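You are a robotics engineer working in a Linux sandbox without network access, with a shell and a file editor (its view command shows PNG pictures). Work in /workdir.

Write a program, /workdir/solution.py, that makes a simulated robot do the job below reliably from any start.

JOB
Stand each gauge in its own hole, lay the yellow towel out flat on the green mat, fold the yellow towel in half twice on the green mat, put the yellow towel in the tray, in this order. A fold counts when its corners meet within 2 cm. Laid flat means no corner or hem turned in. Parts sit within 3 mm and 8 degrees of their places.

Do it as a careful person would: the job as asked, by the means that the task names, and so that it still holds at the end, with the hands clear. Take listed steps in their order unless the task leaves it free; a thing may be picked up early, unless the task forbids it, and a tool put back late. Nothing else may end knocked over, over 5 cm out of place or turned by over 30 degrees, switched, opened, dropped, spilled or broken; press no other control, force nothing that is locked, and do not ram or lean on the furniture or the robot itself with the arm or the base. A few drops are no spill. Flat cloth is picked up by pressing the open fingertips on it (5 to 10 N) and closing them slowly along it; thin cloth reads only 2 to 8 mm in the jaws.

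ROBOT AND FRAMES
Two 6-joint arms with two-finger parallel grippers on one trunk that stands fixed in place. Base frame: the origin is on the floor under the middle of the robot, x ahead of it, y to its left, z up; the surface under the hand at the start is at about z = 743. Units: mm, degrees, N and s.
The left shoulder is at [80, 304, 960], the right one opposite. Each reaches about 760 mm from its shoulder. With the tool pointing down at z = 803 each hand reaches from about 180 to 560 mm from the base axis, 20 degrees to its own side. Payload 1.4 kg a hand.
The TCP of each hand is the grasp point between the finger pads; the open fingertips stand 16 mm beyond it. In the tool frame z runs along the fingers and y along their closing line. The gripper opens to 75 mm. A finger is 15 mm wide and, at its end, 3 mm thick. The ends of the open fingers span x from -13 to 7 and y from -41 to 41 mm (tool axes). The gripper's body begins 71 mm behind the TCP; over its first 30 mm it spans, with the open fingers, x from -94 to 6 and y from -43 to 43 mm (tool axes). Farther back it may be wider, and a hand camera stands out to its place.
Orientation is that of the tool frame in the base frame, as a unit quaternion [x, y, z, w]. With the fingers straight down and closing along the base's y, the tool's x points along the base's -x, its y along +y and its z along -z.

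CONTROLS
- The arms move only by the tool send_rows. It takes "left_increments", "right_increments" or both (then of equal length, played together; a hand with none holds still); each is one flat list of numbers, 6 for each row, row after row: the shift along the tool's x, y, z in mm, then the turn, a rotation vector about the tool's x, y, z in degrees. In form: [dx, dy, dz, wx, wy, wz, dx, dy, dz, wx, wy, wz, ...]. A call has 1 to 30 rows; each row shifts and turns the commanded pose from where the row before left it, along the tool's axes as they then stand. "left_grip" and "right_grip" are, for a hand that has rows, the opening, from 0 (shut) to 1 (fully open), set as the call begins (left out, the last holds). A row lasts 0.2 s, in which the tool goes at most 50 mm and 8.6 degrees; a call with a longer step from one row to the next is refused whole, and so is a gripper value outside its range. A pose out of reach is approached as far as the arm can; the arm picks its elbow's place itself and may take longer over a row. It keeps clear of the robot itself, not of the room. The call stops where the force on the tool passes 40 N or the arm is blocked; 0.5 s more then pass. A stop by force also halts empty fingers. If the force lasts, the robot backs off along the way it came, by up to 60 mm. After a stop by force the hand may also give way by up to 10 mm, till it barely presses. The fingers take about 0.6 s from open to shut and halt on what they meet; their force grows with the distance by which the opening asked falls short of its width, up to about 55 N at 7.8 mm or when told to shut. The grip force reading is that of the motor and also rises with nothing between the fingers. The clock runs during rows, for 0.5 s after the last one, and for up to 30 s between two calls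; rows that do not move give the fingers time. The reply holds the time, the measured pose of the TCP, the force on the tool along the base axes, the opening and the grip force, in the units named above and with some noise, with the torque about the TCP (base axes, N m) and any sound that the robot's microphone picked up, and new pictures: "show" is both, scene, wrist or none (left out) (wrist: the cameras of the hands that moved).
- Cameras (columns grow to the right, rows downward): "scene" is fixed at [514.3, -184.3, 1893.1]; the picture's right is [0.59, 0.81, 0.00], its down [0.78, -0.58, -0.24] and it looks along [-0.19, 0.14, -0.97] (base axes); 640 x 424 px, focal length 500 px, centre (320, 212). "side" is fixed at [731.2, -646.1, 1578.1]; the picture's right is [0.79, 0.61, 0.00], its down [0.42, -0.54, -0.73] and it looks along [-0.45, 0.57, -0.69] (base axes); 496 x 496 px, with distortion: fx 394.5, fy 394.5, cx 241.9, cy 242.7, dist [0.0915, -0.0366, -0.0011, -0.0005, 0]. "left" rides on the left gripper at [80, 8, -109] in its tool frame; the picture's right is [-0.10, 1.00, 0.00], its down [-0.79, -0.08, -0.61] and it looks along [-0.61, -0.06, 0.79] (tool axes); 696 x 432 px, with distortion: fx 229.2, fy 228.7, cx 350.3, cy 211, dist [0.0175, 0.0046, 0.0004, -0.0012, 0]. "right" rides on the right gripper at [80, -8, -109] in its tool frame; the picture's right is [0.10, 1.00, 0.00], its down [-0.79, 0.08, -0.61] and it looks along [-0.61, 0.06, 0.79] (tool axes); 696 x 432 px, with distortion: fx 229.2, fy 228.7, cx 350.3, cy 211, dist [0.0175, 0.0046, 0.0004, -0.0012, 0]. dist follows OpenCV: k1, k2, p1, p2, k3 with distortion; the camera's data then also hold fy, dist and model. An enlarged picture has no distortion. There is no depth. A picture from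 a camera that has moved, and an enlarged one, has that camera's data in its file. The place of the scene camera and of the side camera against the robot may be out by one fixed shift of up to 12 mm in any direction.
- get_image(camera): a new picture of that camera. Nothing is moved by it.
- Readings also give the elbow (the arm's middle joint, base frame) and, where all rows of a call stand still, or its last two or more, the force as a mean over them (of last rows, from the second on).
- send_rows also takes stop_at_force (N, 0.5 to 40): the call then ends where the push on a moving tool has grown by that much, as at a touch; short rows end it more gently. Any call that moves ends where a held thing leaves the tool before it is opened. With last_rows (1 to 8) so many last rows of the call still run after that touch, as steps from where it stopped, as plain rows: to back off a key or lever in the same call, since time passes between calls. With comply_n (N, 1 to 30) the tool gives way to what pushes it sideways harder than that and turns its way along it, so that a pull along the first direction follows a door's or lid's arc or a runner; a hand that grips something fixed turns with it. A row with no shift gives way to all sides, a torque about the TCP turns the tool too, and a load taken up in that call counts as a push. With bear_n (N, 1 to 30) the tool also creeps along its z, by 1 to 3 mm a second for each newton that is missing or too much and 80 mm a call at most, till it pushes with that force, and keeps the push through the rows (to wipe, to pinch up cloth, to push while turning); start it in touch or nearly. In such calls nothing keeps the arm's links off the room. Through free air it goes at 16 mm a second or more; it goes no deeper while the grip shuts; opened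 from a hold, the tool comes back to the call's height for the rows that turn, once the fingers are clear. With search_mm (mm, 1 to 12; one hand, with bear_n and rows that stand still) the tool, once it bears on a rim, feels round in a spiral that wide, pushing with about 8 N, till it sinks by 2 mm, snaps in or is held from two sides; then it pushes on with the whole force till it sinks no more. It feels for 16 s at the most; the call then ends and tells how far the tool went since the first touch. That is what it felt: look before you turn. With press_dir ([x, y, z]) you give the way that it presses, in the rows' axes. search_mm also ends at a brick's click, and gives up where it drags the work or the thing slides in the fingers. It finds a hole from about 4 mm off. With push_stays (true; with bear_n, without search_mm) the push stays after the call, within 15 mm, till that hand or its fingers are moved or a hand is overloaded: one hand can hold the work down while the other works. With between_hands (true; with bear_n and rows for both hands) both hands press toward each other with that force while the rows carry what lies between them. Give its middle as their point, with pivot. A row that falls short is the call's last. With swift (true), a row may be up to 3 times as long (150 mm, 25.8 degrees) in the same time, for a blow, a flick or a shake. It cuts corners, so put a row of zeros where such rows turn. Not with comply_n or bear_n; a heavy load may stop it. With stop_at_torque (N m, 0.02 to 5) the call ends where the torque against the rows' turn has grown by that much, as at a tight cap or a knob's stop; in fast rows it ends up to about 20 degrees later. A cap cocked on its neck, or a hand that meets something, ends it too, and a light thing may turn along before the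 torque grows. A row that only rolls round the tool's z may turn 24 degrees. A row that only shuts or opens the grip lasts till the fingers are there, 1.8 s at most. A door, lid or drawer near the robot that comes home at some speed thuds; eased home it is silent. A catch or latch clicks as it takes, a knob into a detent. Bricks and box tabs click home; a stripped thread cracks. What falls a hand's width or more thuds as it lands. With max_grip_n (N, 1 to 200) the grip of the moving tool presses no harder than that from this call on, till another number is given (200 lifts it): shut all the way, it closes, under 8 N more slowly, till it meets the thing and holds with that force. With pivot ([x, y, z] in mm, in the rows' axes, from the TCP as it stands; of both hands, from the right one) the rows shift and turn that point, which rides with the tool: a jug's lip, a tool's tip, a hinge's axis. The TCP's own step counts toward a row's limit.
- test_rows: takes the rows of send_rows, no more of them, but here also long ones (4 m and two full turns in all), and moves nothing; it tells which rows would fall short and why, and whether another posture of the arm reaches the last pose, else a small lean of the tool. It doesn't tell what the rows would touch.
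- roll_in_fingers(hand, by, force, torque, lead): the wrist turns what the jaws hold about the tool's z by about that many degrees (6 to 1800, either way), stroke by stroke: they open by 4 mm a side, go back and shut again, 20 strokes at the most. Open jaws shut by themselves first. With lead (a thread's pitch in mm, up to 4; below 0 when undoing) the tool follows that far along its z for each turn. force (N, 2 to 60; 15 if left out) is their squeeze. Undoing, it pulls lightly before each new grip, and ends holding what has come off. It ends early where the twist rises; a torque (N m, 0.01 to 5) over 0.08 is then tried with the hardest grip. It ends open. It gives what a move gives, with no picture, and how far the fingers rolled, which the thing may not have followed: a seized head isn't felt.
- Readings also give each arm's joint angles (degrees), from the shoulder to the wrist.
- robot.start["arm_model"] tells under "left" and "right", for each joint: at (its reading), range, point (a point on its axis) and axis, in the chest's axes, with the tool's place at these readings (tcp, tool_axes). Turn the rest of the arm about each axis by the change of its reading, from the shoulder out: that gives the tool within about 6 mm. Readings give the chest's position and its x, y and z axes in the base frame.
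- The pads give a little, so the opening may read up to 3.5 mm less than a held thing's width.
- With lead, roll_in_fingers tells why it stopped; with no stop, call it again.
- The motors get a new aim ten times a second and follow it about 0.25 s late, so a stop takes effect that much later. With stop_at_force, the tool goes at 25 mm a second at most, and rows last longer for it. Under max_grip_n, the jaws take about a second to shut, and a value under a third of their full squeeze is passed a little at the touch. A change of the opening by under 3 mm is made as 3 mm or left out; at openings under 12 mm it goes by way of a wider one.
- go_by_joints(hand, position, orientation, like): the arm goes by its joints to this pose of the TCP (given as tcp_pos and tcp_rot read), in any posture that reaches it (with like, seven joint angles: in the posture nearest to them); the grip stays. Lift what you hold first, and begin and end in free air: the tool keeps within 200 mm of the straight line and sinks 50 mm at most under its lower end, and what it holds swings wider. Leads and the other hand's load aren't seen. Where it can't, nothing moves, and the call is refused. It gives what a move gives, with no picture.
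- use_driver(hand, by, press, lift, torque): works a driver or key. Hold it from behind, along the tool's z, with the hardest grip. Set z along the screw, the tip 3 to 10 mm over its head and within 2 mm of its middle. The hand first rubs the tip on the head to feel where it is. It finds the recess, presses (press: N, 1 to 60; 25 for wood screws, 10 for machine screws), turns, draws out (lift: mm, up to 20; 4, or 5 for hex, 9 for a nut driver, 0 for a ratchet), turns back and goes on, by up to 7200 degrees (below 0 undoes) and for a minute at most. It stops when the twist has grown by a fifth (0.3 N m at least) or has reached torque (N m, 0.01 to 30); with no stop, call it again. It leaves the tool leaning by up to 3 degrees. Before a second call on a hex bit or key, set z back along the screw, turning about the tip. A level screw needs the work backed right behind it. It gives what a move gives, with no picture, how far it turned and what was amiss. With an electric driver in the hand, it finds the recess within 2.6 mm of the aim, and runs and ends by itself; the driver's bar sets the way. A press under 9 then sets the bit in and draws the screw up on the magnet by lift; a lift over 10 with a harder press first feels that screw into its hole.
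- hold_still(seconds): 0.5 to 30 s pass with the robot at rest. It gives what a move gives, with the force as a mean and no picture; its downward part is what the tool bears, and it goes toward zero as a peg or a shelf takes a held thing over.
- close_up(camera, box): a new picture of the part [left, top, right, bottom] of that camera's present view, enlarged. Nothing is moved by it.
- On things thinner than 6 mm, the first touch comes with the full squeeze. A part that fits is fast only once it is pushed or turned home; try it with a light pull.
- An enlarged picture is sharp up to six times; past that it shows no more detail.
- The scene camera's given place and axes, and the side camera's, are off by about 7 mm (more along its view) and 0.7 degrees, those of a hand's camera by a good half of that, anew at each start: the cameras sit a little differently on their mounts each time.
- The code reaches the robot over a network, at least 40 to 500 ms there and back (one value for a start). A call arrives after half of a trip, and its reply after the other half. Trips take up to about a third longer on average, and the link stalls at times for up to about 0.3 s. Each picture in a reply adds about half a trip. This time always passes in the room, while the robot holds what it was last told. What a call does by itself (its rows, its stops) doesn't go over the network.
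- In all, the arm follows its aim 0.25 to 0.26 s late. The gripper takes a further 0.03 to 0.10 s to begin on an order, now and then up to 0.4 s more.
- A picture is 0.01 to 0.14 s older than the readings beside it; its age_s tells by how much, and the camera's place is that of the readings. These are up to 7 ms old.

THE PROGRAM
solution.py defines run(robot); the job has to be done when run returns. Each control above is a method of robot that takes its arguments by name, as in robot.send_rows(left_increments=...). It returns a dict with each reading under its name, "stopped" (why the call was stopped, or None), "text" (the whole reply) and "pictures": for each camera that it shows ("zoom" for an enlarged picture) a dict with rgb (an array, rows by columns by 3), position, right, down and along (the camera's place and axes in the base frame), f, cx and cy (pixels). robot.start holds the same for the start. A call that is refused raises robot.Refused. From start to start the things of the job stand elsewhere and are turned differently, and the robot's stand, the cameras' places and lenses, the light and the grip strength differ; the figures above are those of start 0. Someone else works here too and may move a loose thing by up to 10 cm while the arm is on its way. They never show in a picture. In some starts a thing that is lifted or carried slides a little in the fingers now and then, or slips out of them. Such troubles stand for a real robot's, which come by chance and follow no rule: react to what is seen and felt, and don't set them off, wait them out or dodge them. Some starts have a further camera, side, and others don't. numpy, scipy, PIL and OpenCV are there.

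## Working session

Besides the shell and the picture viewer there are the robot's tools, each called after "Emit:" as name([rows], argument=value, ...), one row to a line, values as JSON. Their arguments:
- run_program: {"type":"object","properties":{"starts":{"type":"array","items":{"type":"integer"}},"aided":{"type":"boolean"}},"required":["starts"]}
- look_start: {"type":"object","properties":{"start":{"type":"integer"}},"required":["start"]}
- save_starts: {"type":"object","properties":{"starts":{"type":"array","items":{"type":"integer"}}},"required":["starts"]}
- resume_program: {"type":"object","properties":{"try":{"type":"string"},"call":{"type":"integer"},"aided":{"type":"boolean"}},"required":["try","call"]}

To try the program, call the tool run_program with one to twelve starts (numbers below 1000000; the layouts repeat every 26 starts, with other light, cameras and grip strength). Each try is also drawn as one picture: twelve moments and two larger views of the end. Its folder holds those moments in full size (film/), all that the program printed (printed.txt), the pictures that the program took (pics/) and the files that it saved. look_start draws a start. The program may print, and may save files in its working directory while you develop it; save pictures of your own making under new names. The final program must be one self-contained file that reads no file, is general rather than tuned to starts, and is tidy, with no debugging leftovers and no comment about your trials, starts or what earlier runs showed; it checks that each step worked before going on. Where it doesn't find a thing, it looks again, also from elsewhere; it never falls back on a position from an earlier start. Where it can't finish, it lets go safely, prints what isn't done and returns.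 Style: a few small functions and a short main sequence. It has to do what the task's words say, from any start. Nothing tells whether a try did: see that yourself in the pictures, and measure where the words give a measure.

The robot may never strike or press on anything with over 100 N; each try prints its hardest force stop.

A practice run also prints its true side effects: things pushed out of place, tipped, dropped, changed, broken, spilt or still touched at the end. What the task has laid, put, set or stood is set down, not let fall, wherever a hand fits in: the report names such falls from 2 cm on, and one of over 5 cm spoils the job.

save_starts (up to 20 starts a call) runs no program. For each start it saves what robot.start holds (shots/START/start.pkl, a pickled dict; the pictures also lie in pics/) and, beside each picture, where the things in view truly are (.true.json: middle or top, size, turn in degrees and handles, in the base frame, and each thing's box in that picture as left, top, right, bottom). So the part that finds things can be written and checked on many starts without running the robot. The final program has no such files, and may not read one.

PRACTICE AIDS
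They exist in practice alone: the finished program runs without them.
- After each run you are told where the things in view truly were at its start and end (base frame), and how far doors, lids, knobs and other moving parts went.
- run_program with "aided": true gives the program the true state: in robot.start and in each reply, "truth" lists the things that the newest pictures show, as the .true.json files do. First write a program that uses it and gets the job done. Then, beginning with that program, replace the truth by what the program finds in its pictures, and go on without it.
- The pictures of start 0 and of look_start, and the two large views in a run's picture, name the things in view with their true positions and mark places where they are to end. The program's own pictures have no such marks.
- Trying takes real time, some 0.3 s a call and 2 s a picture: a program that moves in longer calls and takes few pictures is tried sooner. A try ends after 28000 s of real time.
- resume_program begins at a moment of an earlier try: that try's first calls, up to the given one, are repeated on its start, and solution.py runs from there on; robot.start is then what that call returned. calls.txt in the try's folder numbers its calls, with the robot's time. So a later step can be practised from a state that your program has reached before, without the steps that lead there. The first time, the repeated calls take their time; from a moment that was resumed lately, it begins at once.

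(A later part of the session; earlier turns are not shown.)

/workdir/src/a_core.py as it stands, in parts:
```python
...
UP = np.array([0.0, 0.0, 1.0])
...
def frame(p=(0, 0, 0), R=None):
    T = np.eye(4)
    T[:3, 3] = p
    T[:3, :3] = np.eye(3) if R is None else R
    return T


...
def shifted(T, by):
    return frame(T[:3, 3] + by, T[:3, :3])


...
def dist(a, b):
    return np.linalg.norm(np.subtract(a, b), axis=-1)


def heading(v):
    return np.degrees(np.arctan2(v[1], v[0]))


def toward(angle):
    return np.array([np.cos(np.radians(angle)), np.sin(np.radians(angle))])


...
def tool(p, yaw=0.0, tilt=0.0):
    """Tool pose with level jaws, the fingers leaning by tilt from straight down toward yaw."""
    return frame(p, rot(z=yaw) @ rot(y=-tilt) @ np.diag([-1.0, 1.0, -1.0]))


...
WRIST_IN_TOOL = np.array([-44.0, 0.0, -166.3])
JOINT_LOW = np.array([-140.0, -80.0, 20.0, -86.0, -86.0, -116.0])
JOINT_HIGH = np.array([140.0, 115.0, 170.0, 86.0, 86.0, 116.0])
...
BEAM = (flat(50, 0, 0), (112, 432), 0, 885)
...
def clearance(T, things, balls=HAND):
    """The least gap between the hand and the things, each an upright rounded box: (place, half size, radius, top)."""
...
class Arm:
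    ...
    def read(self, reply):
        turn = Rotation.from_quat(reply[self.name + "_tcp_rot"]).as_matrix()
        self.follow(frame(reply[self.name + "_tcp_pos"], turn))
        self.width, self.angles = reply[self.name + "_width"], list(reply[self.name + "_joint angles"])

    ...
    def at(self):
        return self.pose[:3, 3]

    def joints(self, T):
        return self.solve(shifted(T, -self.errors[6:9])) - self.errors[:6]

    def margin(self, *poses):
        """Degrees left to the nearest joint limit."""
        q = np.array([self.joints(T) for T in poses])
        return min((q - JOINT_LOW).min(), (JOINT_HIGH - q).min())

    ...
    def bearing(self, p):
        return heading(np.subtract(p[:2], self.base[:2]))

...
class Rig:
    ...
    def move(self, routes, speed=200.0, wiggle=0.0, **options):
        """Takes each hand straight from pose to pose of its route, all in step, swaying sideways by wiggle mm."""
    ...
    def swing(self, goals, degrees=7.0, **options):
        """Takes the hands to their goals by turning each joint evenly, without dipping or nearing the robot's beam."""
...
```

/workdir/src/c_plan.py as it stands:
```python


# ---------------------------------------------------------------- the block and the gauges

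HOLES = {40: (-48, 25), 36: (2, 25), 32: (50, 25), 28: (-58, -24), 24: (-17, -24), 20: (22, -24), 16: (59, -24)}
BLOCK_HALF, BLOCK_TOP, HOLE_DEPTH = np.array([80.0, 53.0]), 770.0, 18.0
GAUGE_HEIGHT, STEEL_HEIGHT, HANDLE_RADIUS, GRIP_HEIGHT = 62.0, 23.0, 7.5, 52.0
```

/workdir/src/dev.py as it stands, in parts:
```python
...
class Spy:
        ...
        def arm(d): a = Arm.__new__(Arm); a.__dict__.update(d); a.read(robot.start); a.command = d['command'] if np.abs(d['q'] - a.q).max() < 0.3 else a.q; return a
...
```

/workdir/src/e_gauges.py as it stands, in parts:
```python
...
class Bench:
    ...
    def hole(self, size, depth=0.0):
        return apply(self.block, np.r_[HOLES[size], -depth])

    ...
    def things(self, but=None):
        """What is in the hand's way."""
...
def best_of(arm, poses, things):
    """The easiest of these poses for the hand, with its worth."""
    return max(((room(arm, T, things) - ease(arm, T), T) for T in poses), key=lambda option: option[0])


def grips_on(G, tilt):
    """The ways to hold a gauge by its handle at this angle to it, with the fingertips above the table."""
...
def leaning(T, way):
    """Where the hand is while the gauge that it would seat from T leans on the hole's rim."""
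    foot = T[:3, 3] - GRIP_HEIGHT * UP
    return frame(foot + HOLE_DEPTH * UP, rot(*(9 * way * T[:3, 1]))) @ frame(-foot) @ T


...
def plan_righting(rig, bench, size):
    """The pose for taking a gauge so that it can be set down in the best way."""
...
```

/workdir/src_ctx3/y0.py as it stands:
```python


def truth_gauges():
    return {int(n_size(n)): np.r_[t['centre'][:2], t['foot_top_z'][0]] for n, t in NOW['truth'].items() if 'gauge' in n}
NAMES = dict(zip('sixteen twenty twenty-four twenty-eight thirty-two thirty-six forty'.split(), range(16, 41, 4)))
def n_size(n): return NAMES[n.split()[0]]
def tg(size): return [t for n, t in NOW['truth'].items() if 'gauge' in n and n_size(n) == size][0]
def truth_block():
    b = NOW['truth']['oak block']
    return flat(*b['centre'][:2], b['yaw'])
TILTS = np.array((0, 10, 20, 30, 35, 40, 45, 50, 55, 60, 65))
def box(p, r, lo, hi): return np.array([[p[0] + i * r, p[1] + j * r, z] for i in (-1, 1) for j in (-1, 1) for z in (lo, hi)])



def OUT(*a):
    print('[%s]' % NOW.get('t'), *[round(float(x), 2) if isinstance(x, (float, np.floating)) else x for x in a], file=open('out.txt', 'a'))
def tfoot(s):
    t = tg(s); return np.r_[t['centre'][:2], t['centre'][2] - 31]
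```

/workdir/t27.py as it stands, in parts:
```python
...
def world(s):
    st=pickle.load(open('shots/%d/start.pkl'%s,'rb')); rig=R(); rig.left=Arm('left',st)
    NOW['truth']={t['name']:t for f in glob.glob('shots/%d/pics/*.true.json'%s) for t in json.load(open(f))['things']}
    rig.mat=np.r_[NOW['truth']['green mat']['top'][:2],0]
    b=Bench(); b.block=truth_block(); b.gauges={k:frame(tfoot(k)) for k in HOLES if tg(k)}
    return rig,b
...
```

```bash
cd /workdir; cat src/e_gauges.py
```

```text
# ---------------------------------------------------------------- finding the block and the gauges

class Bench:
    """What is known of the block and the gauges: the pose of the block's top, and of each gauge's foot."""

    def __init__(self):
        self.block, self.gauges = None, {}

    def hole(self, size, depth=0.0):
        return apply(self.block, np.r_[HOLES[size], -depth])

    def seated(self, size):
        return dist(self.gauges[size][:3, 3], self.hole(size, HOLE_DEPTH)) < 5

    def others(self, size):
        return [(other, G) for other, G in self.gauges.items() if other != size]

    def things(self, but=None):
        """What is in the hand's way."""
        things = [(flat(0, 0, 0), (2000, 2000), 0, TABLE_Z - 5), (self.block, BLOCK_HALF, 0, BLOCK_TOP), BEAM[:2] + (18, 900)]
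        for size, G in self.others(but):
            for z, radius in ((0, size / 2), (STEEL_HEIGHT, size / 2), (GAUGE_HEIGHT, HANDLE_RADIUS)):
                p = apply(G, z * UP)
                things.append((flat(p[0], p[1], 0), (0, 0), radius, p[2] + radius * np.hypot(*G[2, :2])))
        return things

    def handles(self, but=None):
        return [handle_body(G) for _, G in self.others(but)]


def spread(G, reach, step):
    return [shifted(G, (x, y, 0)) for x in range(-reach, reach + 1, step) for y in range(-reach, reach + 1, step)]


def at_height(view, G, z):
    """The gauge moved along the line of sight till its foot is at this height."""
    sight = apply(G, GRIP_HEIGHT * UP) - view.eye
    return shifted(G, sight * (z - G[2, 3]) / sight[2])


def over_bench(rig, view, mask, z=TABLE_Z + 45):
    """The parts of a mask that lie over the table to the left of the mat's middle, each with its place."""
    for part in blobs(mask, 20):
        p = view.on_level(np.argwhere(part).mean(0)[::-1], z)[0]
        if abs(p[0] - rig.mat[0]) < MAT_HALF + 80 and 50 < p[1] - rig.mat[1] < 750:
            yield part, p


def find_block(rig, view):
    for _, p in list(over_bench(rig, view, ndimage.binary_opening(Colours(view.rgb).oak)))[:3]:
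        zoom = rig.look("left", column(p, 125, BLOCK_TOP, BLOCK_TOP))
        block, share = search_block(zoom, p, 70, range(0, 360, 4))
        KEEP('block', zoom, block); OUT('block', share, block[:3, 3], heading(block[:, 0]), TRUE_BLOCK(block))
        if share > 0.42:
            return block


def on_its_support(view, G, bench):
    """Where on the line of sight the gauge can stand: in a hole, on the block or on the table."""
    for size in HOLES:
        if dist(at_height(view, G, BLOCK_TOP - HOLE_DEPTH)[:2, 3], bench.hole(size)[:2]) < 4.5:
            return frame(bench.hole(size, HOLE_DEPTH))
    on_block = (np.abs(inv(bench.block) @ at_height(view, G, TABLE_Z)[:, 3])[:2] < BLOCK_HALF).all()
    return frame(at_height(view, G, BLOCK_TOP if on_block else TABLE_Z)[:3, 3])


def find_gauges(rig, view, bench):
    """Looks closely at each red thing that is not known yet, and reads its number. Gives the places of the rest."""
    red, rest = Colours(view.rgb).red & ~covered(view, bench.handles()), []
    while any(over_bench(rig, view, red)):
        part, p = next(over_bench(rig, view, red))
        zoom = rig.look("left", column(p, 30, TABLE_Z + 10, TABLE_Z + 85))
        G, share = fit_gauge(zoom, spread(flat(p[0], p[1], 0, TABLE_Z), 24, 3), (5, 5, 6, 0.3, 0.3), bench.handles())
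        scores = read_number(zoom, G)
        size, handle = list(HOLES)[scores.argmax()], covered(view, [handle_body(G)])
        KEEP('gauge', size, zoom, G)
        OUT('gauge', size, share, scores.max(), G[:3, 3], TRUE_GAUGE(size, on_its_support(zoom, G, bench)))
        if share > 0.4 and scores.max() > 0.76 and size not in bench.gauges and (handle & part).any():
            bench.gauges[size] = on_its_support(zoom, G, bench)
            red &= ~ndimage.binary_dilation(handle)
        else:
            rest.append(view.on_level(np.argwhere(part).mean(0)[::-1], TABLE_Z + 15)[0])
            red &= ~part
    return rest


def between_rays(views, points):
    """Where the lines of sight through these points meet."""
    across = [np.eye(3) - np.outer(*[unit(p - view.eye)] * 2) for view, p in zip(views, points)]
    return np.linalg.solve(sum(across), sum(A @ view.eye for A, view in zip(across, views)))


def gauge_along(middle, axis):
    """The pose of a gauge, from the middle of its handle and the way its top points."""
    side = unit(np.cross(axis, [0.6, 0.8, 0.1]))
    return frame(middle - 44 * axis, np.c_[np.cross(side, axis), side, axis])


def find_fallen(rig, bench, p):
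    """The pose of a gauge that lies or leans near p, from two close views; None if there is no such gauge."""
    arm, views, poses = rig.left, [], []
    for side in (1, -1):
        over = p[:2] + np.array([0, side * 45]) @ rot(z=-arm.bearing(p))[:2, :2]
        over = arm.base[:2] + unit(over - arm.base[:2]) * np.clip(dist(over, arm.base[:2]) - 10, 230, 520)
        rig.swing({arm: arm.upright(np.r_[over, 900], arm.bearing(p))}, grips={arm: 75})
        view = rig.look("left", column(p, 65, TABLE_Z, BLOCK_TOP + 20))
        parts = blobs(Colours(view.rgb).red & ~covered(view, bench.handles()), 200)
        if not parts:
            return None
        middle = view.on_level(np.argwhere(parts[0]).mean(0)[::-1], p[2])[0]
        guesses = [[gauge_along(middle, np.r_[toward(a + b), 0]) for b in range(0, 45, 9)] for a in range(0, 360, 45)]
        views.append(view)
        poses.append(max((fit_gauge(view, some, (4, 4, 4, 10, 10), bench.handles()) for some in guesses),
                         key=lambda fit: fit[1])[0])
    for _ in range(3):
        low, high = (between_rays(views, [apply(G, z * UP) for G in poses]) for z in (28, 60))
        G = gauge_along((low + high) / 2, unit(high - low))
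        poses, shares = zip(*(fit_gauge(view, [G], (1.5, 1.5, 1.5, 2, 2), bench.handles()) for view in views))
    for view in views: KEEP('fallen', view, G)
    OUT('fallen', shares, apply(G, 31 * UP), G[:3, 2], dist(low, high), [(t['centre'], t['tilt'], t['yaw']) for n, t in NOW['truth'].items() if t.get('tilt', 0) > 5])
    return G if min(shares) > 0.4 and abs(dist(low, high) - 32) < 6 else None


def survey(rig):
    """Looks over the bench from one place after another till the block and all the gauges are found."""
    bench, arm, odd = Bench(), rig.left, []
    near, middle = rig.mat[0] - MAT_HALF, rig.mat[1] + 430
    for k, (x, y, z, yaw, tilt) in enumerate(((80, 0, 1010, 0, 0), (190, 0, 1000, 0, 20), (130, -130, 980, 35, 15),
                                              (130, 100, 980, -30, 15), (250, -20, 960, 0, 35), (50, -60, 960, 20, 0))):
        rig.swing({arm: arm.upright((near + x, middle + y, z), yaw, tilt)}, grips={arm: 75})
        view = rig.look("left")
        KEEP('survey', view)
        if bench.block is None:
            bench.block = find_block(rig, view)
        if bench.block is not None:
            odd = find_gauges(rig, view, bench) + odd
        while k >= 2 and odd and len(bench.gauges) < len(HOLES):
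            p = odd.pop()
            odd = [other for other in odd if dist(other, p) > 25]
            G = find_fallen(rig, bench, p)
            if G is not None:
                missing = [size for size in HOLES if size not in bench.gauges]
                bench.gauges[min(missing, key=lambda size: abs(TABLE_Z + size / 2 - G[2, 3]))] = G
        if len(bench.gauges) == len(HOLES):
            break
    if bench.block is None:
        raise Failed("the block was not found")
    return bench


# ---------------------------------------------------------------- moving the gauges

FINGERS = np.array([(x, side * y, z) for side in (1, -1) for x, y, z in ((-13, 12, 18), (8, 12, 18), (-60, 45, -71), (9, 45, -71))])
SIGHT = np.array([(80 * t, 8 * t, -109 * t, 8) for t in np.arange(0.2, 0.9, 0.1)])


def room(arm, T, things):
    """How easily the hand gets to this pose and up from it: 10 at best, and below 0 it doesn't."""
    spare = min(arm.margin(T, shifted(T, 80 * UP)) - 1, 10)
    if spare < 0:
        return spare - 15
    return min(spare, 2 * clearance(T, things) - 8, max(clearance(T, things[1:], SIGHT), 0) + 5)


def ease(arm, T):
    return np.abs(arm.joints(T)[4:]).sum() / 80


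def best_of(arm, poses, things):
    """The easiest of these poses for the hand, with its worth."""
    return max(((room(arm, T, things) - ease(arm, T), T) for T in poses), key=lambda option: option[0])


def grips_on(G, tilt):
    """The ways to hold a gauge by its handle at this angle to it, with the fingertips above the table."""
    for yaw in range(0, 360, 10):
        T = G @ tool(GRIP_HEIGHT * UP, yaw, tilt)
        sunk = TABLE_Z + 1 - (apply(T, HAND[:, :3])[[0, 5], 2] - 9).min()
        if T[2, 2] < -0.3 and sunk < -12 * T[2, 2]:
            yield T @ frame(max(sunk, 0) / T[2, 2] * UP)


def turned_about(p, T):
    return [frame(p) @ flat(0, 0, yaw) @ frame(-p) @ T for yaw in range(0, 360, 10)]


def plan_seating(arm, bench, size):
    """Poses of one tilt for taking a standing gauge and for seating it, and which way it is to lean at the rim.

    Gives None if the gauge had better be moved to a free place first."""
    things, options = bench.things(but=size), []
    for tilt in (0, 10, 20, 30, 35, 40, 45, 50, 55, 60, 65):
        taking, take = best_of(arm, grips_on(bench.gauges[size], tilt), things)
        for way in (1, -1):
            seats = [(min(room(arm, T, things), room(arm, leaning(T, way), things)) - ease(arm, T), T)
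                     for T in grips_on(frame(bench.hole(size, HOLE_DEPTH)), tilt)]
            seating, seat = max(seats, key=lambda option: option[0])
            less = abs(tilt - 30) / 20 + (way < 0)
            options.append((min(taking, seating) - less, seating - less, take, seat, way))
    best = max(options, key=lambda option: option[0])
    OUT('worth', best[0], max(option[1] for option in options), 'tilt', np.degrees(np.arccos(-best[2][2, 2])), best[4])
    return best[2:] if best[0] > min(max(option[1] for option in options) - 4, 0) else None


def leaning(T, way):
    """Where the hand is while the gauge that it would seat from T leans on the hole's rim."""
    foot = T[:3, 3] - GRIP_HEIGHT * UP
    return frame(foot + HOLE_DEPTH * UP, rot(*(9 * way * T[:3, 1]))) @ frame(-foot) @ T


def free_place(rig, bench, size):
    """A place on the table within easy reach that is well clear of everything."""
    places = [np.r_[rig.left.base[:2] + r * toward(a), 0] for r in (340, 380, 420) for a in range(-50, 41, 5)]
    places = [p for p in places if 150 < p[1] - rig.mat[1] < 560 and abs(p[1] - rig.mat[1] - MAT_HALF) > 30
              and p[0] > rig.mat[0] - MAT_HALF + 50]
    p = max(places, key=lambda p: clearance(frame(p + 750 * UP), bench.things(but=size)[1:], np.zeros((1, 4))))
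    return p + (MAT_Z if p[1] - rig.mat[1] < MAT_HALF else TABLE_Z) * UP


def plan_aside(rig, bench, size, held):
    """Where to set a held gauge down: upright if the grip allows, else lying with its top toward the robot."""
    arm, p, things = rig.left, free_place(rig, bench, size), bench.things(but=size)
    worth, T = best_of(arm, turned_about(p, frame(p) @ inv(held)), things)
    if worth > 0:
        return worth, T
    lying = gauge_along(p + size / 2 * UP, -np.r_[toward(arm.bearing(p)), 0])
    worth, T = best_of(arm, [lying @ flat(0, 0, roll) @ inv(held) for roll in range(0, 360, 5)], things)
    return min(worth, 0) - 1, T


def plan_righting(rig, bench, size):
    """The pose for taking a gauge so that it can be set down in the best way."""
    G, options = bench.gauges[size], []
    for tilt in (0, 20, 35, 45, 55, 65, 90, 110, 130, -35, -45, -55, -65, -90, -110, -130):
        poses = list(grips_on(G, tilt))
        if poses:
            worth, T = best_of(rig.left, poses, bench.things(but=size))
            options.append((min(worth, plan_aside(rig, bench, size, inv(T) @ G)[0]) if worth > -3 else worth, T))
    OUT('righting', [round(o[0], 1) for o in options])
    return max(options, key=lambda option: option[0])[1]


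def take_gauge(rig, bench, size, T):
    """Takes the gauge by its handle and lifts it."""
    arm, G, others = rig.left, bench.gauges[size], bench.handles(but=size)
    grip, arm.command = inv(G) @ T, None
    rig.swing({arm: shifted(T, max(75, 865 - T[2, 3]) * UP)}, grips={arm: 42})
    view = rig.look("left", column(apply(G, 40 * UP), 40, G[2, 3], apply(G, GAUGE_HEIGHT * UP)[2]))
    found, share = fit_gauge(view, spread(G, 15, 3), (5, 5, 1.5, 0.3, 0.3), others)
    G = at_height(view, found, G[2, 3])
    KEEP('over', size, view, G); OUT('over', share, TRUE_GAUGE(size, G), read_number(view, G).max())
    if share < 0.4 or G[2, 2] > 0.99 and list(HOLES)[read_number(view, G).argmax()] != size:
        raise Failed(f"gauge {size} is no longer where it was seen")
    for speed in (100, 40, 40, 40):
        rig.move({arm: [G @ grip]}, speed)
        view = rig.look("left", apply(G, column((0, 0), 17, 20, 68)))
        guesses = [near for z in (-3, 0, 3) for near in spread(shifted(G, z * UP), 3, 3)]
        found, share = fit_gauge(view, guesses, (2.5, 2.5, 2.5, 0.3, 0.3), others)
        if share > 0.5:
            sight = unit(apply(found, GRIP_HEIGHT * UP) - view.eye)
            G = shifted(found, sight * (sight @ (G - found)[:3, 3]))
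        KEEP('around', size, view, G); OUT(' around', share, TRUE_GAUGE(size, G), 'off', (G @ grip)[:3, 3] - arm.at)
        if dist((G @ grip)[:3, 3], arm.at) < 3:
            break
    held = inv(arm.pose) @ G
    held[1, 3] -= apply(held, GRIP_HEIGHT * UP)[1]
    rig.grip({arm: 0}, 1, max_grip_n=200)
    OUT(' width', arm.width)
    if not 11 < arm.width < 17:
        raise Failed(f"the fingers missed gauge {size}")
    arm.held, arm.load = held, 0.1 + size ** 2 / 720
    rig.move({arm: [shifted(arm.pose, max(88, 880 - arm.at[2]) * UP)]}, 150, rest=0)


def let_go(rig):
    """Opens the fingers and draws the hand back and up."""
    arm = rig.left
    rig.grip({arm: 32}, 1)
    arm.held, arm.load = None, 0.0
    rig.move({arm: [shifted(arm.pose, max(30, 875 - arm.at[2]) * UP)]}, 150, rest=0)


def set_aside(rig, bench, size):
    arm = rig.left
    _, T = plan_aside(rig, bench, size, arm.held)
    rig.move({arm: [shifted(arm.pose, max(0, 900 - arm.at[2]) * UP)]}, 100, rest=0)
    rig.swing({arm: shifted(T, (900 - T[2, 3]) * UP)})
    rig.move({arm: [shifted(T, 12 * UP)]}, 100)
    arm.load = -1.0
    rig.move({arm: [shifted(T, -3 * UP)]}, 15, pressing=True)
    OUT('aside', arm.at - T[:3, 3], tg(size))
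    let_go(rig)


def see_gauge_and_hole(rig, bench, size):
    """Places the block and the gauge in the hand from one picture. Gives the gauge's pose in the hand."""
    arm = rig.left
    G = arm.pose @ arm.held
    view = rig.look("left", np.vstack([column(bench.hole(size), 55, BLOCK_TOP, BLOCK_TOP), apply(G, circle(12, 70))]))
    others = [body for body in bench.handles(but=size) if dist(body[0], view.eye) > 0]
    G, share = fit_gauge(view, [G @ frame(slid * UP) for slid in (0, 4, -4, -8)], (0.4, 0.4, 1.5, 0.2, 0.2), others)
    hiding = others + [steel_body(S, other) for other, S in bench.others(size) + [(size, G)]]
    block, block_share = search_block(view, bench.block[:2, 3], 14, [heading(bench.block[:, 0])],
                                      hiding + [handle_body(G), apply(arm.pose, FINGERS)])
    KEEP('both', size, view, block, G); OUT('  both', block_share, share, TRUE_BOTH(size, block, G, rig.left), 'moved', (inv(arm.held) @ inv(arm.pose) @ G)[:3, 3])
    if block_share < 0.4:
        raise Failed("the block is no longer where it was seen")
    for other, S in bench.others(size):
        if S[2, 3] > TABLE_Z + 6:
            bench.gauges[other] = block @ inv(bench.block) @ S
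    bench.block = block
    return inv(arm.pose) @ G


def seat_gauge(rig, bench, size, yaw, way):
    """Sets the gauge's leading edge into its hole, feels it forward and stands it up. Tells whether it went in."""
    arm, ahead, held, weight = rig.left, way * np.r_[toward(yaw), 0], rig.left.held, rig.left.load
    lean = 0.6 * np.degrees(np.arccos(size / (size + 1)))

    def hand(offset, lean):
        axis = unit(bench.block[:3, 2] + np.tan(np.radians(lean)) * ahead)
        side = unit(np.cross(axis, ahead))
        G = frame(bench.hole(size) + offset, np.c_[np.cross(side, axis), side, axis])
        return G @ flat(0, 0, 90 * way - heading(held[1])) @ inv(held)

    rig.move({arm: [hand(20 * UP - 12 * way * ahead, lean)]}, 100)
    held = see_gauge_and_hole(rig, bench, size)
    for k in range(4):
        T = hand(-4 * ahead, lean)
        sight = unit(apply(T, held[:3, 3]) - apply(T, arm.mount[:3, 3]))
        hover = shifted(T, 2 * UP - 8 * sight)
        off = apply(hover, held[:3, 3]) - apply(arm.pose, held[:3, 3])
        if k and abs(off @ np.cross(UP, ahead)) < 1.5 and np.linalg.norm(off) < 4:
            break
        rig.move({arm: [hover]}, 40)
        held = see_gauge_and_hole(rig, bench, size)
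    rig.move({arm: [hand(-4 * ahead, lean), hand(-4 * ahead - 5 * UP, lean)]}, 15, pressing=True, rest=0)
    rig.move({arm: [hand(4 * ahead - 10 * UP, lean)]}, 4, wiggle=1.0, pressing=True, rest=0)
    arm.load = -1.5
    rig.move({arm: [hand(ahead - 14 * UP, lean / 3), hand(-22 * UP, 0)]}, 15, wiggle=1.0, pressing=True)
    arm.load = weight
    depth = (bench.hole(size) - apply(arm.pose, held[:3, 3]))[2]
    OUT('RESULT', size, 'depth', depth, 'true', TRUE_DEPTH(size), 'looks', k)
    return depth > 11


def move_gauge(rig, bench, size, plan):
    """Brings one gauge into its hole."""
    arm = rig.left
    OUT('GAUGE', size)
    take, seat, way = plan
    take_gauge(rig, bench, size, take)
    rig.swing({arm: shifted(seat, 72 * UP)})
    see_gauge_and_hole(rig, bench, size)
    for _ in range(3):
        if seat_gauge(rig, bench, size, heading(seat[:, 1]) - 90, way):
            bench.gauges[size] = frame(bench.hole(size, HOLE_DEPTH))
            return let_go(rig)
        rig.move({arm: [shifted(arm.pose, 25 * UP)]}, 50, rest=0)
    raise Failed(f"gauge {size} would not go into its hole")


def stand_gauges(rig):
    """Stands each gauge in its hole, the farthest hole first, and looks the bench over again after any trouble."""
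    arm = rig.left
    for _ in range(12):
        bench = survey(rig)
        loose = [size for size in bench.gauges if not bench.seated(size)]
        askew = [size for size in loose if bench.gauges[size][2, 2] < 0.99 or bench.gauges[size][2, 3] > TABLE_Z + 6]
        OUT('SURVEY', sorted(bench.gauges), 'loose', loose, 'askew', askew)
        if not loose and len(bench.gauges) == len(HOLES):
            return
        try:
            for size in askew[:1] or sorted(loose, key=lambda size: -dist(bench.hole(size)[:2], arm.base[:2])):
                plan = None if askew else plan_seating(arm, bench, size)
                if plan is None:
                    take_gauge(rig, bench, size, plan_righting(rig, bench, size))
                    set_aside(rig, bench, size)
                    break
                move_gauge(rig, bench, size, plan)
        except Failed as trouble:
            DEBUG('TROUBLE', str(trouble)[:70]); OUT('TROUBLE', trouble, arm.width, tg(size))
            KEEP('trouble', size, rig.look('left'))
            if arm.held is not None and arm.width > 9:
                set_aside(rig, bench, size)
            else:
                let_go(rig)
    raise Failed("not all the gauges stand in their holes")
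```

```bash
cd /workdir; cat src/dev.py src/y0.py src/z3.py lib.py t27.py show.py
```

```text
import pickle, time
np.set_printoptions(precision=1, suppress=True, linewidth=200)
LOG = []
NOW = {}
def DEBUG(*a):
    print('[%s]' % NOW.get('t'), *[round(float(x), 2) if isinstance(x, (float, np.floating)) else x for x in a], flush=True)
class Spy:
    def __init__(s, robot):
        s.r = robot; s.start = robot.start; s.Refused = robot.Refused; s.n = 0; s.t0 = time.time()
        NOW['truth'] = {t['name']: t for t in robot.start.get('truth') or []}
    def __getattr__(s, name):
        def f(**k):
            r = getattr(s.r, name)(**k); s.n += 1
            if 'time' in r: NOW['reply'] = r
            NOW['t'] = '%d %.0fs' % (s.n, NOW.get('reply', {}).get('time', 0))
            NOW['truth'].update({t['name']: t for t in r.get('truth') or []})
            if r.get('stopped'): DEBUG('STOPPED', r['stopped'])
            for key in r:
                if 'sound' in key or 'heard' in key: DEBUG('NOTE', key, r[key])
            return r
        return f
def KEEP(tag, *things):
    LOG.append((tag, NOW.get('t'), things, dict(NOW.get('truth', {}))))
def DUMP():
    def plain(o):
        if isinstance(o, View):
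            d = dict(o.__dict__); d['rgb'] = cv2.imencode('.jpg', o.rgb, [cv2.IMWRITE_JPEG_QUALITY, 97, cv2.IMWRITE_JPEG_SAMPLING_FACTOR, cv2.IMWRITE_JPEG_SAMPLING_FACTOR_444])[1]; d['_view'] = 1; return d
        if isinstance(o, (tuple, list)): return [plain(x) for x in o]
        return o
    pickle.dump(plain(LOG), open('log.pkl', 'wb')); pickle.dump(MOVES, open('moves.pkl', 'wb'))
def LOAD(run):
    def back(o):
        if isinstance(o, dict) and '_view' in o:
            v = View.__new__(View); v.__dict__.update(o); v.rgb = cv2.imdecode(o['rgb'], 1); return v
        if isinstance(o, list): return [back(x) for x in o]
        return o
    return back(pickle.load(open(run + '/log.pkl', 'rb')))
def run(robot):
    spy = Spy(robot)
    try: main(spy)
    finally:
        DUMP(); print('real', round(time.time() - spy.t0), 'cpu', round(time.process_time()))
def START():
    import os, re
    return int(re.search(r'start(\d+)', os.getcwd()).group(1))
def RIG(robot):
    """a calibrated rig, from the saved state when resuming"""
    import os
    f = '/workdir/state/%d.pkl' % START()
    if robot.start['time'] > 0.5 and os.path.exists(f):
        rig = pickle.load(open(f, 'rb'))
        R = Rig.__new__(Rig); R.robot = robot
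        def view(d): v = View.__new__(View); v.__dict__.update(d); return v
        def arm(d): a = Arm.__new__(Arm); a.__dict__.update(d); a.read(robot.start); a.command = d['command'] if np.abs(d['q'] - a.q).max() < 0.3 else a.q; return a
        R.__dict__.update(rig['rest']); R.plain = {k: view(d) for k, d in rig['plain'].items()}
        R.left, R.right = R.arms = [arm(d) for d in rig['arms']]
        return R
    if robot.start['time'] > 0.5:
        now = robot.start; robot.start = pickle.load(open('/workdir/shots/%d/start.pkl' % START(), 'rb'))
        R = Rig(robot); [a.read(now) for a in R.arms]
    else: R = Rig(robot)
    calibrate(R); SAVE(R)
    return R
def SAVE(R):
    rest = {k: v for k, v in R.__dict__.items() if k not in ('robot', 'left', 'right', 'arms', 'plain')}
    pickle.dump(dict(rest=rest, plain={k: v.__dict__ for k, v in R.plain.items()}, arms=[a.__dict__ for a in R.arms]), open('/workdir/state/%d.pkl' % START(), 'wb'))
MOVES = []
def DEBUG_MOVE(arm, path, rest, pressing):
    if rest and not pressing: MOVES.append((arm.name, np.array(path), arm.q, arm.usual.copy(), (arm.forward(arm.q) - arm.forward(path[-1]))[:3, 3], arm.command, arm.run.copy()))


NAMES = dict(zip('sixteen twenty twenty-four twenty-eight thirty-two thirty-six forty'.split(), range(16, 41, 4)))
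def tg(size): return ([t for n, t in NOW['truth'].items() if 'gauge' in n and NAMES[n.split()[0]] == size] + [None])[0]
def truth_block():
    b = NOW['truth']['oak block']
    return flat(*b['centre'][:2], b['yaw'], 770)
def OUT(*a):
    print('[%s]' % NOW.get('t'), *[round(float(x), 2) if isinstance(x, (float, np.floating)) else x for x in a], file=open('out.txt', 'a'))
def tfoot(s):
    t = tg(s); return np.r_[t['centre'][:2], t['centre'][2] - 31]
def TRUE_BLOCK(B):
    if 'oak block' not in NOW['truth']: return ''
    T = truth_block(); return 'err %s %.1f' % (B[:3, 3] - T[:3, 3], wrap(heading(B[:, 0]) - heading(T[:, 0])))
def TRUE_GAUGE(size, G):
    if not tg(size): return ''
    return 'err %s tilt %s' % (apply(G, 31 * UP) - tg(size)['centre'], tg(size)['tilt'])
def TRUE_BOTH(size, B, G, arm):
    ax = rot(z=90 - heading(arm.pose[:, 1])); s = 'foot %s lean %s' % (ax @ (G[:3, 3] - apply(B, np.r_[HOLES[size], 0])), np.degrees(ax @ G[:3, 2])[:2])
    if not tg(size): return s
    tr = np.array(tg(size)['centre']) - apply(truth_block(), np.r_[HOLES[size], 0]) - G[:3, 2] * 31
    return s + ' true %s tilt %s' % (ax @ tr, tg(size)['tilt'])
def TRUE_DEPTH(size):
    return 801 - tg(size)['centre'][2] if tg(size) else ''


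def main(robot):
    rig = RIG(robot)
    try: stand_gauges(rig); DEBUG('DONE')
    except Failed as e: DEBUG('FAILED', e)
import sys, glob, pickle, json
def use(*files):
    g = sys.modules['__main__'].__dict__
    for f in files: exec(compile(open('/workdir/src/' + f).read(), f, 'exec'), g)
from lib import *
use('a_core.py','b_calib.py','c_plan.py','d_see.py','e_gauges.py','dev.py','y0.py')
def OUT(*a): NOW['o']=a
class R: pass
def world(s):
    st=pickle.load(open('shots/%d/start.pkl'%s,'rb')); rig=R(); rig.left=Arm('left',st)
    NOW['truth']={t['name']:t for f in glob.glob('shots/%d/pics/*.true.json'%s) for t in json.load(open(f))['things']}
    rig.mat=np.r_[NOW['truth']['green mat']['top'][:2],0]
    b=Bench(); b.block=truth_block(); b.gauges={k:frame(tfoot(k)) for k in HOLES if tg(k)}
    return rig,b
if __name__=='__main__':
  for s in range(26):
    rig,b=world(s); arm=rig.left; o=[];t0=time.time()
    for size in sorted(b.gauges,key=lambda size:-dist(b.hole(size)[:2],arm.base[:2])):
        p=plan_seating(arm,b,size); a=NOW['o']; o.append('%d:%.0f/%.0f%s%s'%(size,a[1],a[4],'b'*(a[5]<0),' STAGE(%.0f)'%a[2] if p is None else '')); b.gauges[size]=frame(b.hole(size,18))
    near,middle=rig.mat[0]-260,rig.mat[1]+430
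    m=[round(arm.margin(arm.upright((near+x,middle+y,z),yaw,tilt))) for x,y,z,yaw,tilt in ((80, 0, 1010, 0, 0), (190, 0, 1000, 0, 20), (130, -130, 980, 35, 15),(130, 100, 980, -30, 15), (250, -20, 960, 0, 35), (50, -60, 960, 20, 0))]
    print(s,*o,min(m),round(time.time()-t0))
from lib import *
use('a_core.py','dev.py')
from mont import mont
out,cols,w,tags,sl=sys.argv[1],int(sys.argv[2]),int(sys.argv[3]),sys.argv[4].split(','),sys.argv[5]
ims=[];lab=[]
for run in sys.argv[6:]:
    L=[(tag,t,th) for tag,t,th,T in LOAD('runs/'+run) if tag in tags]
    for tag,t,th in eval('L['+sl+']'):
        ims.append([v for v in th if isinstance(v,View)][0].rgb[:,:,::-1]);lab.append('%s %s %s %s'%(run[9:],tag,t,th[0] if isinstance(th[0],(int,str)) else ''))
cv2.imwrite(out,mont(ims,cols,w,lab))
```

```bash
cd /workdir; sed -i 's/JOINT_LOW = np.array(\[-140.0, -80.0, 20.0,/JOINT_LOW = np.array([-140.0, -80.0, 16.0,/' src/a_core.py; sed -i 's/others = \[body for body in bench.handles(but=size) if dist(body\[0\], view.eye) > 0\]/others = bench.handles(but=size)/' src/e_gauges.py; sed -i 's/BEAM\[:2\] + (18, 900)\]/BEAM[:2] + (10, 892)]/' src/e_gauges.py; timeout 560 python3 t27.py
```

```text
0 16:10/35 32:10/30 20:2/20b 36:10/30 24:-10/0 STAGE(10) 28:10/30 40:9/30 7 6
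1 40:9/30b 28:10/35 36:9/30 24:10/30 20:9/30 32:10/30 16:10/30 8 6
2 40:8/40 28:9/40 24:-12/40 STAGE(10) 36:10/30 20:10/30 32:10/30 16:10/30 8 6
3 16:9/45 20:6/55b 24:8/35b 28:8/45 32:10/35 36:10/30 40:10/30 5 5
4 28:8/55b 40:8/50b 24:8/45b 36:9/50 20:9/45 32:9/40 16:9/40 5 4
5 16:9/50 20:9/30b 32:9/40 24:8/40 36:10/35 28:9/30 40:10/30 8 5
6 32:9/45 36:9/30b 40:9/40 16:10/35 20:8/30b 28:10/30 24:8/30b 8 5
7 16:8/40b 32:9/50 20:9/30b 36:9/40 24:10/35 40:10/30 28:10/30 7 5
8 32:10/30 36:10/30 40:10/30 16:10/30 20:9/30 24:9/30 28:9/30 8 7
9 28:9/55 40:9/50 24:9/30b 36:9/40 20:9/35 16:10/30 32:9/30 8 5
10 16:10/30 32:8/10 20:10/30 36:-8/0 STAGE(10) 24:10/30 40:10/30 28:10/30 8 7
11 32:10/30 40:10/30 36:10/30 16:9/30 28:9/30 20:9/30 24:8/20 8 7
12 16:8/45b 32:9/45 20:9/35b 24:9/30b 36:9/40 28:9/35 40:10/30 6 5
13 16:10/30 28:10/30 20:9/35 24:8/30b 32:10/30 40:10/30 36:10/30 5 6
14 40:10/30 32:10/30 36:-11/0 STAGE(10) 28:8/0 16:10/30 24:9/30 20:8/30b 8 7
15 40:8/55 28:8/50 36:9/45 24:9/30b 32:10/35 20:9/35 16:9/30 6 5
16 28:9/55 24:9/35b 40:9/45 20:9/30b 36:9/40 16:9/30b 32:10/30 6 5
17 16:9/35 32:10/35 20:10/30 36:4/0 24:10/30 40:10/30 28:9/30 7 6
18 16:7/45b 32:8/45b 20:8/40b 36:8/45 24:9/40 40:10/35 28:10/35 5 4
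19 32:8/35b 16:9/45 20:9/35 36:10/35 24:10/30 40:10/30 28:10/30 6 5
20 16:-21/60b 32:7/60b 20:7/55b 36:8/45b 24:8/55 28:9/50 40:9/45 5 4
21 40:7/40b 28:9/50 36:9/45 24:9/30b 32:9/40 20:9/30b 16:9/30 8 5
22 40:9/35 28:10/35 24:10/30 36:5/0 20:10/30 32:10/30 16:10/30 8 6
23 28:10/35 16:10/30 24:9/35 20:8/30b 40:10/30 32:10/30 36:10/30 6 6
24 28:9/35b 24:9/45 20:7/40b 16:6/55b 40:10/35 36:10/35 32:10/30 7 5
25 40:9/40 36:10/35 28:10/30 32:10/30 24:9/30 20:9/30 16:9/30 8 6
```

```bash
cd /workdir; cat > t29.py <<'E'
from t27 import *
def OUT(*a): print(*a)
rig,b=world(20); arm=rig.left
print(b.hole(16), dist(b.hole(16)[:2],arm.base[:2]), arm.base)
G=frame(b.hole(16,18))
for tilt in (50,55,60,65,70,75):
    T=G@tool(52*UP,arm.bearing(b.hole(16)),tilt)
    print(tilt,arm.joints(T),arm.joints(shifted(T,80*UP)),clearance(T,b.things(but=16)),arm.joints(leaning(T,-1)),clearance(leaning(T,-1),b.things(but=16)))
for s,size in ((0,24),(0,20),(2,24),(10,36),(14,36)):
    rig,b=world(s); arm=rig.left
    print(s,size,b.gauges[size][:3,3])
    T=plan_righting(rig,b,size); print(T[:3,3], np.degrees(np.arccos(-T[2,2])), heading(T[:,1])-90, arm.joints(T), clearance(T,[BEAM]), clearance(T,b.things(but=size)[3:]))
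E
python3 t29.py
```

```text
Traceback (most recent call last):
  File "/workdir/t29.py", line 3, in <module>
    rig,b=world(20); arm=rig.left
          ~~~~~^^^^
  File "/workdir/t27.py", line 6, in world
    st=pickle.load(open('shots/%d/start.pkl'%s,'rb')); rig=R(); rig.left=Arm('left',st)
                                                                         ^^^
NameError: name 'Arm' is not defined
```

```bash
cd /workdir; sed -i "s/^from t27 import \*/exec(open('t27.py').read().split('if __name__')[0])/" t29.py; python3 t29.py
```

```text
[775.3 327.2 770. ] 716.0462459958615 [ 59.8 300.  960.1]
50 [ 2.2 86.6 -6.  29.6 -0.   0. ] [  2.2  78.3 -14.7  38.   -0.    0. ] 22.155832451864626 [ 2.2 75.7 37.7  7.6  0.   0. ] 21.92555981997407
55 [ 2.2 88.1  7.2 23.2 -0.  -0. ] [ 2.2 79.4  0.2 31.8 -0.  -0. ] 13.987668019144735 [ 2.2 71.8 49.6 -5.4  0.   0. ] 10.238725007023277
60 [ 2.2 81.  31.8  7.3  0.  -0. ] [ 2.2 80.8 13.6 25.4  0.  -0. ] 2.2179676972449442 [  2.2  70.1  57.3 -16.4   0.    0. ] -1.2645339083911722
65 [ 2.2 76.4 45.1 -6.5 -0.  -0. ] [ 2.2 68.9 41.6  4.5 -0.  -0. ] -9.439232433195798 [  2.2  69.8  62.7 -26.5   0.    0. ] -12.496670180065394
70 [  2.2  74.7  53.  -17.7   0.    0. ] [ 2.2 65.7 52.2 -7.8  0.   0. ] -17.0 [  2.2  70.6  66.3 -35.8   0.    0. ] -17.0
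75 [  2.2  74.5  58.1 -27.6  -0.   -0. ] [  2.2  64.4  59.2 -18.6  -0.   -0. ] -17.0 [  2.2  72.1  68.3 -44.5   0.    0. ] -17.0
0 24 [217. 301. 740.]
righting [np.float64(-8.8), np.float64(-17.9), np.float64(-16.9), np.float64(-17.3), np.float64(-23.4), np.float64(-19.3), np.float64(9.0), np.float64(8.8), np.float64(8.7), np.float64(3.7)]
[217. 301. 792.] 35.0 0.0 [  0.2  38.1 119.7  57.2   0.1  -0.1] 43.868844642058605 26.92208468533486
0 20 [217. 445. 740.]
righting [np.float64(9.4), np.float64(3.9), np.float64(-15.5), np.float64(-2.7), np.float64(-1.3), np.float64(-18.7), np.float64(9.0), np.float64(8.8), np.float64(8.7), np.float64(3.5)]
[217. 445. 792.] 0.0 -10.0 [ 34.4  11.5 139.8  28.7   0.  -44.4] 21.27499041479208 36.11040352585915
2 24 [220. 215. 740.]
righting [np.float64(-2.5), np.float64(-19.6), np.float64(-14.2), np.float64(-13.6), np.float64(-21.2), np.float64(-19.6), np.float64(8.9), np.float64(6.8), np.float64(3.0), np.float64(-16.4)]
[220. 215. 792.] 35.0 -50.00000000000001 [-37.2  40.3 114.8  59.2   7.3 -10.5] 36.90549753793249 60.0664439462854
10 36 [218. 334. 740.]
righting [np.float64(-7.0), np.float64(-20.2), np.float64(-18.1), np.float64(-17.1), np.float64(-17.4), np.float64(-17.3), np.float64(8.9), np.float64(7.1), np.float64(4.6), -1]
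[218. 334. 792.] 35.0 10.0 [ 11.2  38.7 118.5  57.8   0.7  -1. ] 42.470147193288796 19.556196672571502
14 36 [217. 347. 740.]
righting [np.float64(-9.0), np.float64(-21.3), np.float64(-16.2), np.float64(-18.7), np.float64(-18.3), np.float64(-23.8), np.float64(9.0), np.float64(4.4), np.float64(-4.1), np.float64(-15.7)]
[217. 347. 792.] 35.0 10.0 [ 13.7  39.  117.9  58.    2.1  -3. ] 41.470147193288796 14.478941455084055
```

```bash
cd /workdir; python3 - <<'E'
s=open('src/e_gauges.py').read()
s=s.replace('''def room(arm, T, things):
    """How easily the hand gets to this pose and up from it: 10 at best, and below 0 it doesn't."""
    spare = min(arm.margin(T, shifted(T, 80 * UP)) - 1, 10)
''','''def above(arm, T, z):
    """The pose over T at this height, drawn back as far as the arm's reach demands."""
    back = -np.r_[toward(arm.bearing(T[:3, 3])), 0]
    poses = [shifted(T, (z - T[2, 3]) * UP + by * back) for by in range(0, 30, 4)]
    return max(poses, key=lambda T: min(arm.margin(T), 8))


def room(arm, T, things):
    """How easily the hand gets to this pose and up from it: 10 at best, and below 0 it doesn't."""
    spare = min(arm.margin(T, shifted(T, 35 * UP)) - 1, 10)
''')
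s=s.replace("(0, 10, 20, 30, 35, 40, 45, 50, 55, 60, 65):","(0, 10, 20, 30, 35, 40, 45, 50, 55, 58, 61):")
s=s.replace("less = abs(tilt - 30) / 20 + (way < 0)","less = abs(tilt - 30) / 20 + 2 * (way < 0)")
s=s.replace("rig.swing({arm: shifted(T, max(75, 865 - T[2, 3]) * UP)}, grips={arm: 42})","rig.swing({arm: above(arm, T, max(T[2, 3] + 75, 865))}, grips={arm: 42})")
s=s.replace("rig.move({arm: [shifted(arm.pose, max(88, 880 - arm.at[2]) * UP)]}, 150, rest=0)","rig.move({arm: [above(arm, arm.pose, 885)]}, 150, rest=0)")
s=s.replace("rig.move({arm: [shifted(arm.pose, max(30, 875 - arm.at[2]) * UP)]}, 150, rest=0)","rig.move({arm: [above(arm, arm.pose, max(arm.at[2] + 30, 875))]}, 150, rest=0)")
s=s.replace("rig.swing({arm: shifted(seat, 72 * UP)})","rig.swing({arm: above(arm, seat, 876)})")
open('src/e_gauges.py','w').write(s)
E
timeout 500 python3 t27.py; ./build.sh a_core.py b_calib.py c_plan.py d_see.py e_gauges.py dev.py y0.py z3.py
```

```text
0 16:10/35 32:10/30 20:5/0 36:10/30 24:-10/0 STAGE(10) 28:10/30 40:9/30 7 7
1 40:9/35 28:10/35 36:9/30 24:10/30 20:9/30 32:10/30 16:10/30 8 6
2 40:8/40 28:9/40 24:-12/40 STAGE(10) 36:10/30 20:10/30 32:10/30 16:10/30 8 6
3 16:9/40 20:6/50b 24:7/35b 28:9/40 32:10/30 36:10/30 40:10/30 5 5
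4 28:7/50b 40:7/50b 24:8/55 36:9/45 20:9/45 32:10/35 16:10/35 5 4
5 16:9/45 20:8/45 32:9/40 24:9/35 36:10/30 28:9/30 40:10/30 8 5
6 32:9/40 36:9/40 40:9/40 16:10/30 20:9/35 28:10/30 24:7/30b 8 5
7 16:8/50 32:9/45 20:9/40 36:10/35 24:10/30 40:10/30 28:10/30 7 5
8 32:10/30 36:10/30 40:10/30 16:10/30 20:9/30 24:9/30 28:9/30 8 7
9 28:9/50 40:9/45 24:9/40 36:10/35 20:9/30 16:10/30 32:9/30 8 5
10 16:10/30 32:8/10 20:10/30 36:-8/0 STAGE(10) 24:10/30 40:10/30 28:10/30 8 7
11 32:10/30 40:10/30 36:10/30 16:9/30 28:9/30 20:9/30 24:8/20 8 7
12 16:8/50 32:9/45 20:8/35b 24:9/40 36:10/35 28:10/30 40:10/30 6 5
13 16:10/30 28:10/30 20:9/30 24:7/30b 32:10/30 40:10/30 36:10/30 5 7
14 40:10/30 32:10/30 36:-11/0 STAGE(10) 28:8/0 16:10/30 24:9/30 20:8/10 8 7
15 40:9/50 28:8/50 36:9/40 24:9/40 32:10/35 20:9/35 16:9/30 6 5
16 28:9/55 24:8/50 40:9/45 20:8/45 36:9/35 16:9/35 32:10/30 6 5
17 16:9/35 32:10/30 20:10/30 36:7/0 24:10/30 40:10/30 28:9/30 7 6
18 16:8/55 32:9/55 20:8/35b 36:8/45 24:9/40 40:10/30 28:10/30 5 5
19 32:8/45 16:9/40 20:9/35 36:10/35 24:10/30 40:10/30 28:10/30 6 6
20 16:-19/61b 32:6/55b 20:6/50b 36:9/55 24:8/55 28:9/45 40:9/45 5 4
21 40:7/50 28:9/45 36:9/45 24:9/40 32:10/35 20:9/35 16:9/30 8 5
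22 40:9/30 28:10/30 24:10/30 36:7/0 20:10/30 32:10/30 16:10/30 8 7
23 28:10/30 16:10/30 24:9/30 20:7/30b 40:10/30 32:10/30 36:10/30 6 6
24 28:8/45 24:9/45 20:6/35b 16:6/50b 40:10/30 36:10/30 32:10/30 7 5
25 40:10/35 36:10/30 28:10/30 32:10/30 24:9/30 20:9/30 16:9/30 8 6
```

```bash
cd /workdir; cat > t29.py <<'E'
exec(open('t27.py').read().split('if __name__')[0])
rig,b=world(20); arm=rig.left
print(b.hole(16), b.block[:3,3], heading(b.block[:,0]), {k:v[:2,3] for k,v in b.gauges.items()})
G=frame(b.hole(16,18)); th=b.things(but=16)
for tilt in (55,58,61):
  for yaw in (-20,-10,0,10,20):
    T=G@tool(52*UP,yaw,tilt)
    print(tilt,yaw,arm.joints(T)[2].round(),arm.joints(shifted(T,35*UP))[2].round(),[round(clearance(X,[t])) for X in (T,leaning(T,-1)) for t in th[:2]],room(arm,T,th),room(arm,leaning(T,-1),th))
  print(len(list(grips_on(G,tilt))), best_of(arm,grips_on(b.gauges[16],tilt),th)[0])
E
python3 t29.py
```

```text
[775.3 327.2 770. ] [712. 334. 770.] 16.0 {40: array([487., 273.]), 36: array([410., 261.]), 32: array([360., 442.]), 28: array([503., 395.]), 24: array([567., 433.]), 20: array([357., 318.]), 16: array([353., 384.])}
55 -20 -2.0 -4.0 [49, 15, 45, 13] -36.41314383064213 10
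55 -10 4.0 2.0 [49, 14, 45, 10] -29.602244009691283 10
55 0 7.0 5.0 [49, 14, 45, 10] -26.783846805769873 10
55 10 6.0 4.0 [49, 14, 45, 10] -27.891007015868965 10
55 20 1.0 -1.0 [49, 14, 45, 10] -32.94907684397056 10
36 9.0264626771461
58 -20 5.0 3.0 [42, 8, 38, 6] -29.020516932784346 4.7791363072054125
58 -10 11.0 10.0 [42, 7, 38, 3] -22.07430539511267 -1.381803119834558
58 0 19.0 13.0 [42, 7, 38, 3] -19.198398325186716 -1.3818031198343306
58 10 13.0 12.0 [42, 7, 38, 3] -20.328285862572017 -1.381803119834558
58 20 8.0 7.0 [42, 7, 38, 3] -25.488140492435697 -1.3377815100940538
36 8.778357579052928
61 -20 11.0 10.0 [35, 2, 31, 0] -22.179896278194065 -7.800061524471538
61 -10 30.0 28.0 [35, 0, 31, -4] -8.250655928601873 -15.070840658855332
61 0 35.0 34.0 [35, 0, 31, -4] -8.250655928601873 -15.070840658855104
61 10 33.0 32.0 [35, 0, 31, -4] -8.250655928601873 -15.070840658855332
61 20 20.0 13.0 [35, 0, 31, -4] -18.59728718454151 -15.070840658855104
36 8.748861489514098
```

```bash
cd /workdir; python3 - <<'E'
s=open('src/e_gauges.py').read()
s=s.replace("T = G @ tool(GRIP_HEIGHT * UP, yaw, tilt)\n","T = G @ tool(GRIP_HEIGHT * UP, yaw, tilt) @ frame(-7 * (56 < tilt < 64) * UP)\n")
open('src/e_gauges.py','w').write(s)
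E
sed -i 's/  for s in range(26):/  for s in (map(int,sys.argv[1:]) if sys.argv[1:] else range(26)):/' t27.py; python3 t27.py 20 3 4 24 18; ./build.sh a_core.py b_calib.py c_plan.py d_see.py e_gauges.py dev.py y0.py z3.py
```

```text
20 16:4/58b 32:6/55b 20:7/61 36:9/55 24:8/58 28:9/45 40:9/45 5 4
3 16:9/40 20:7/61 24:7/58 28:9/40 32:10/30 36:10/30 40:10/30 5 5
4 28:7/50b 40:9/58 24:9/58 36:9/45 20:9/45 32:10/35 16:10/35 5 4
24 28:8/45 24:9/45 20:6/35b 16:7/58 40:10/30 36:10/30 32:10/30 7 5
18 16:8/55 32:9/55 20:9/58 36:8/45 24:9/40 40:10/30 28:10/30 5 4
```

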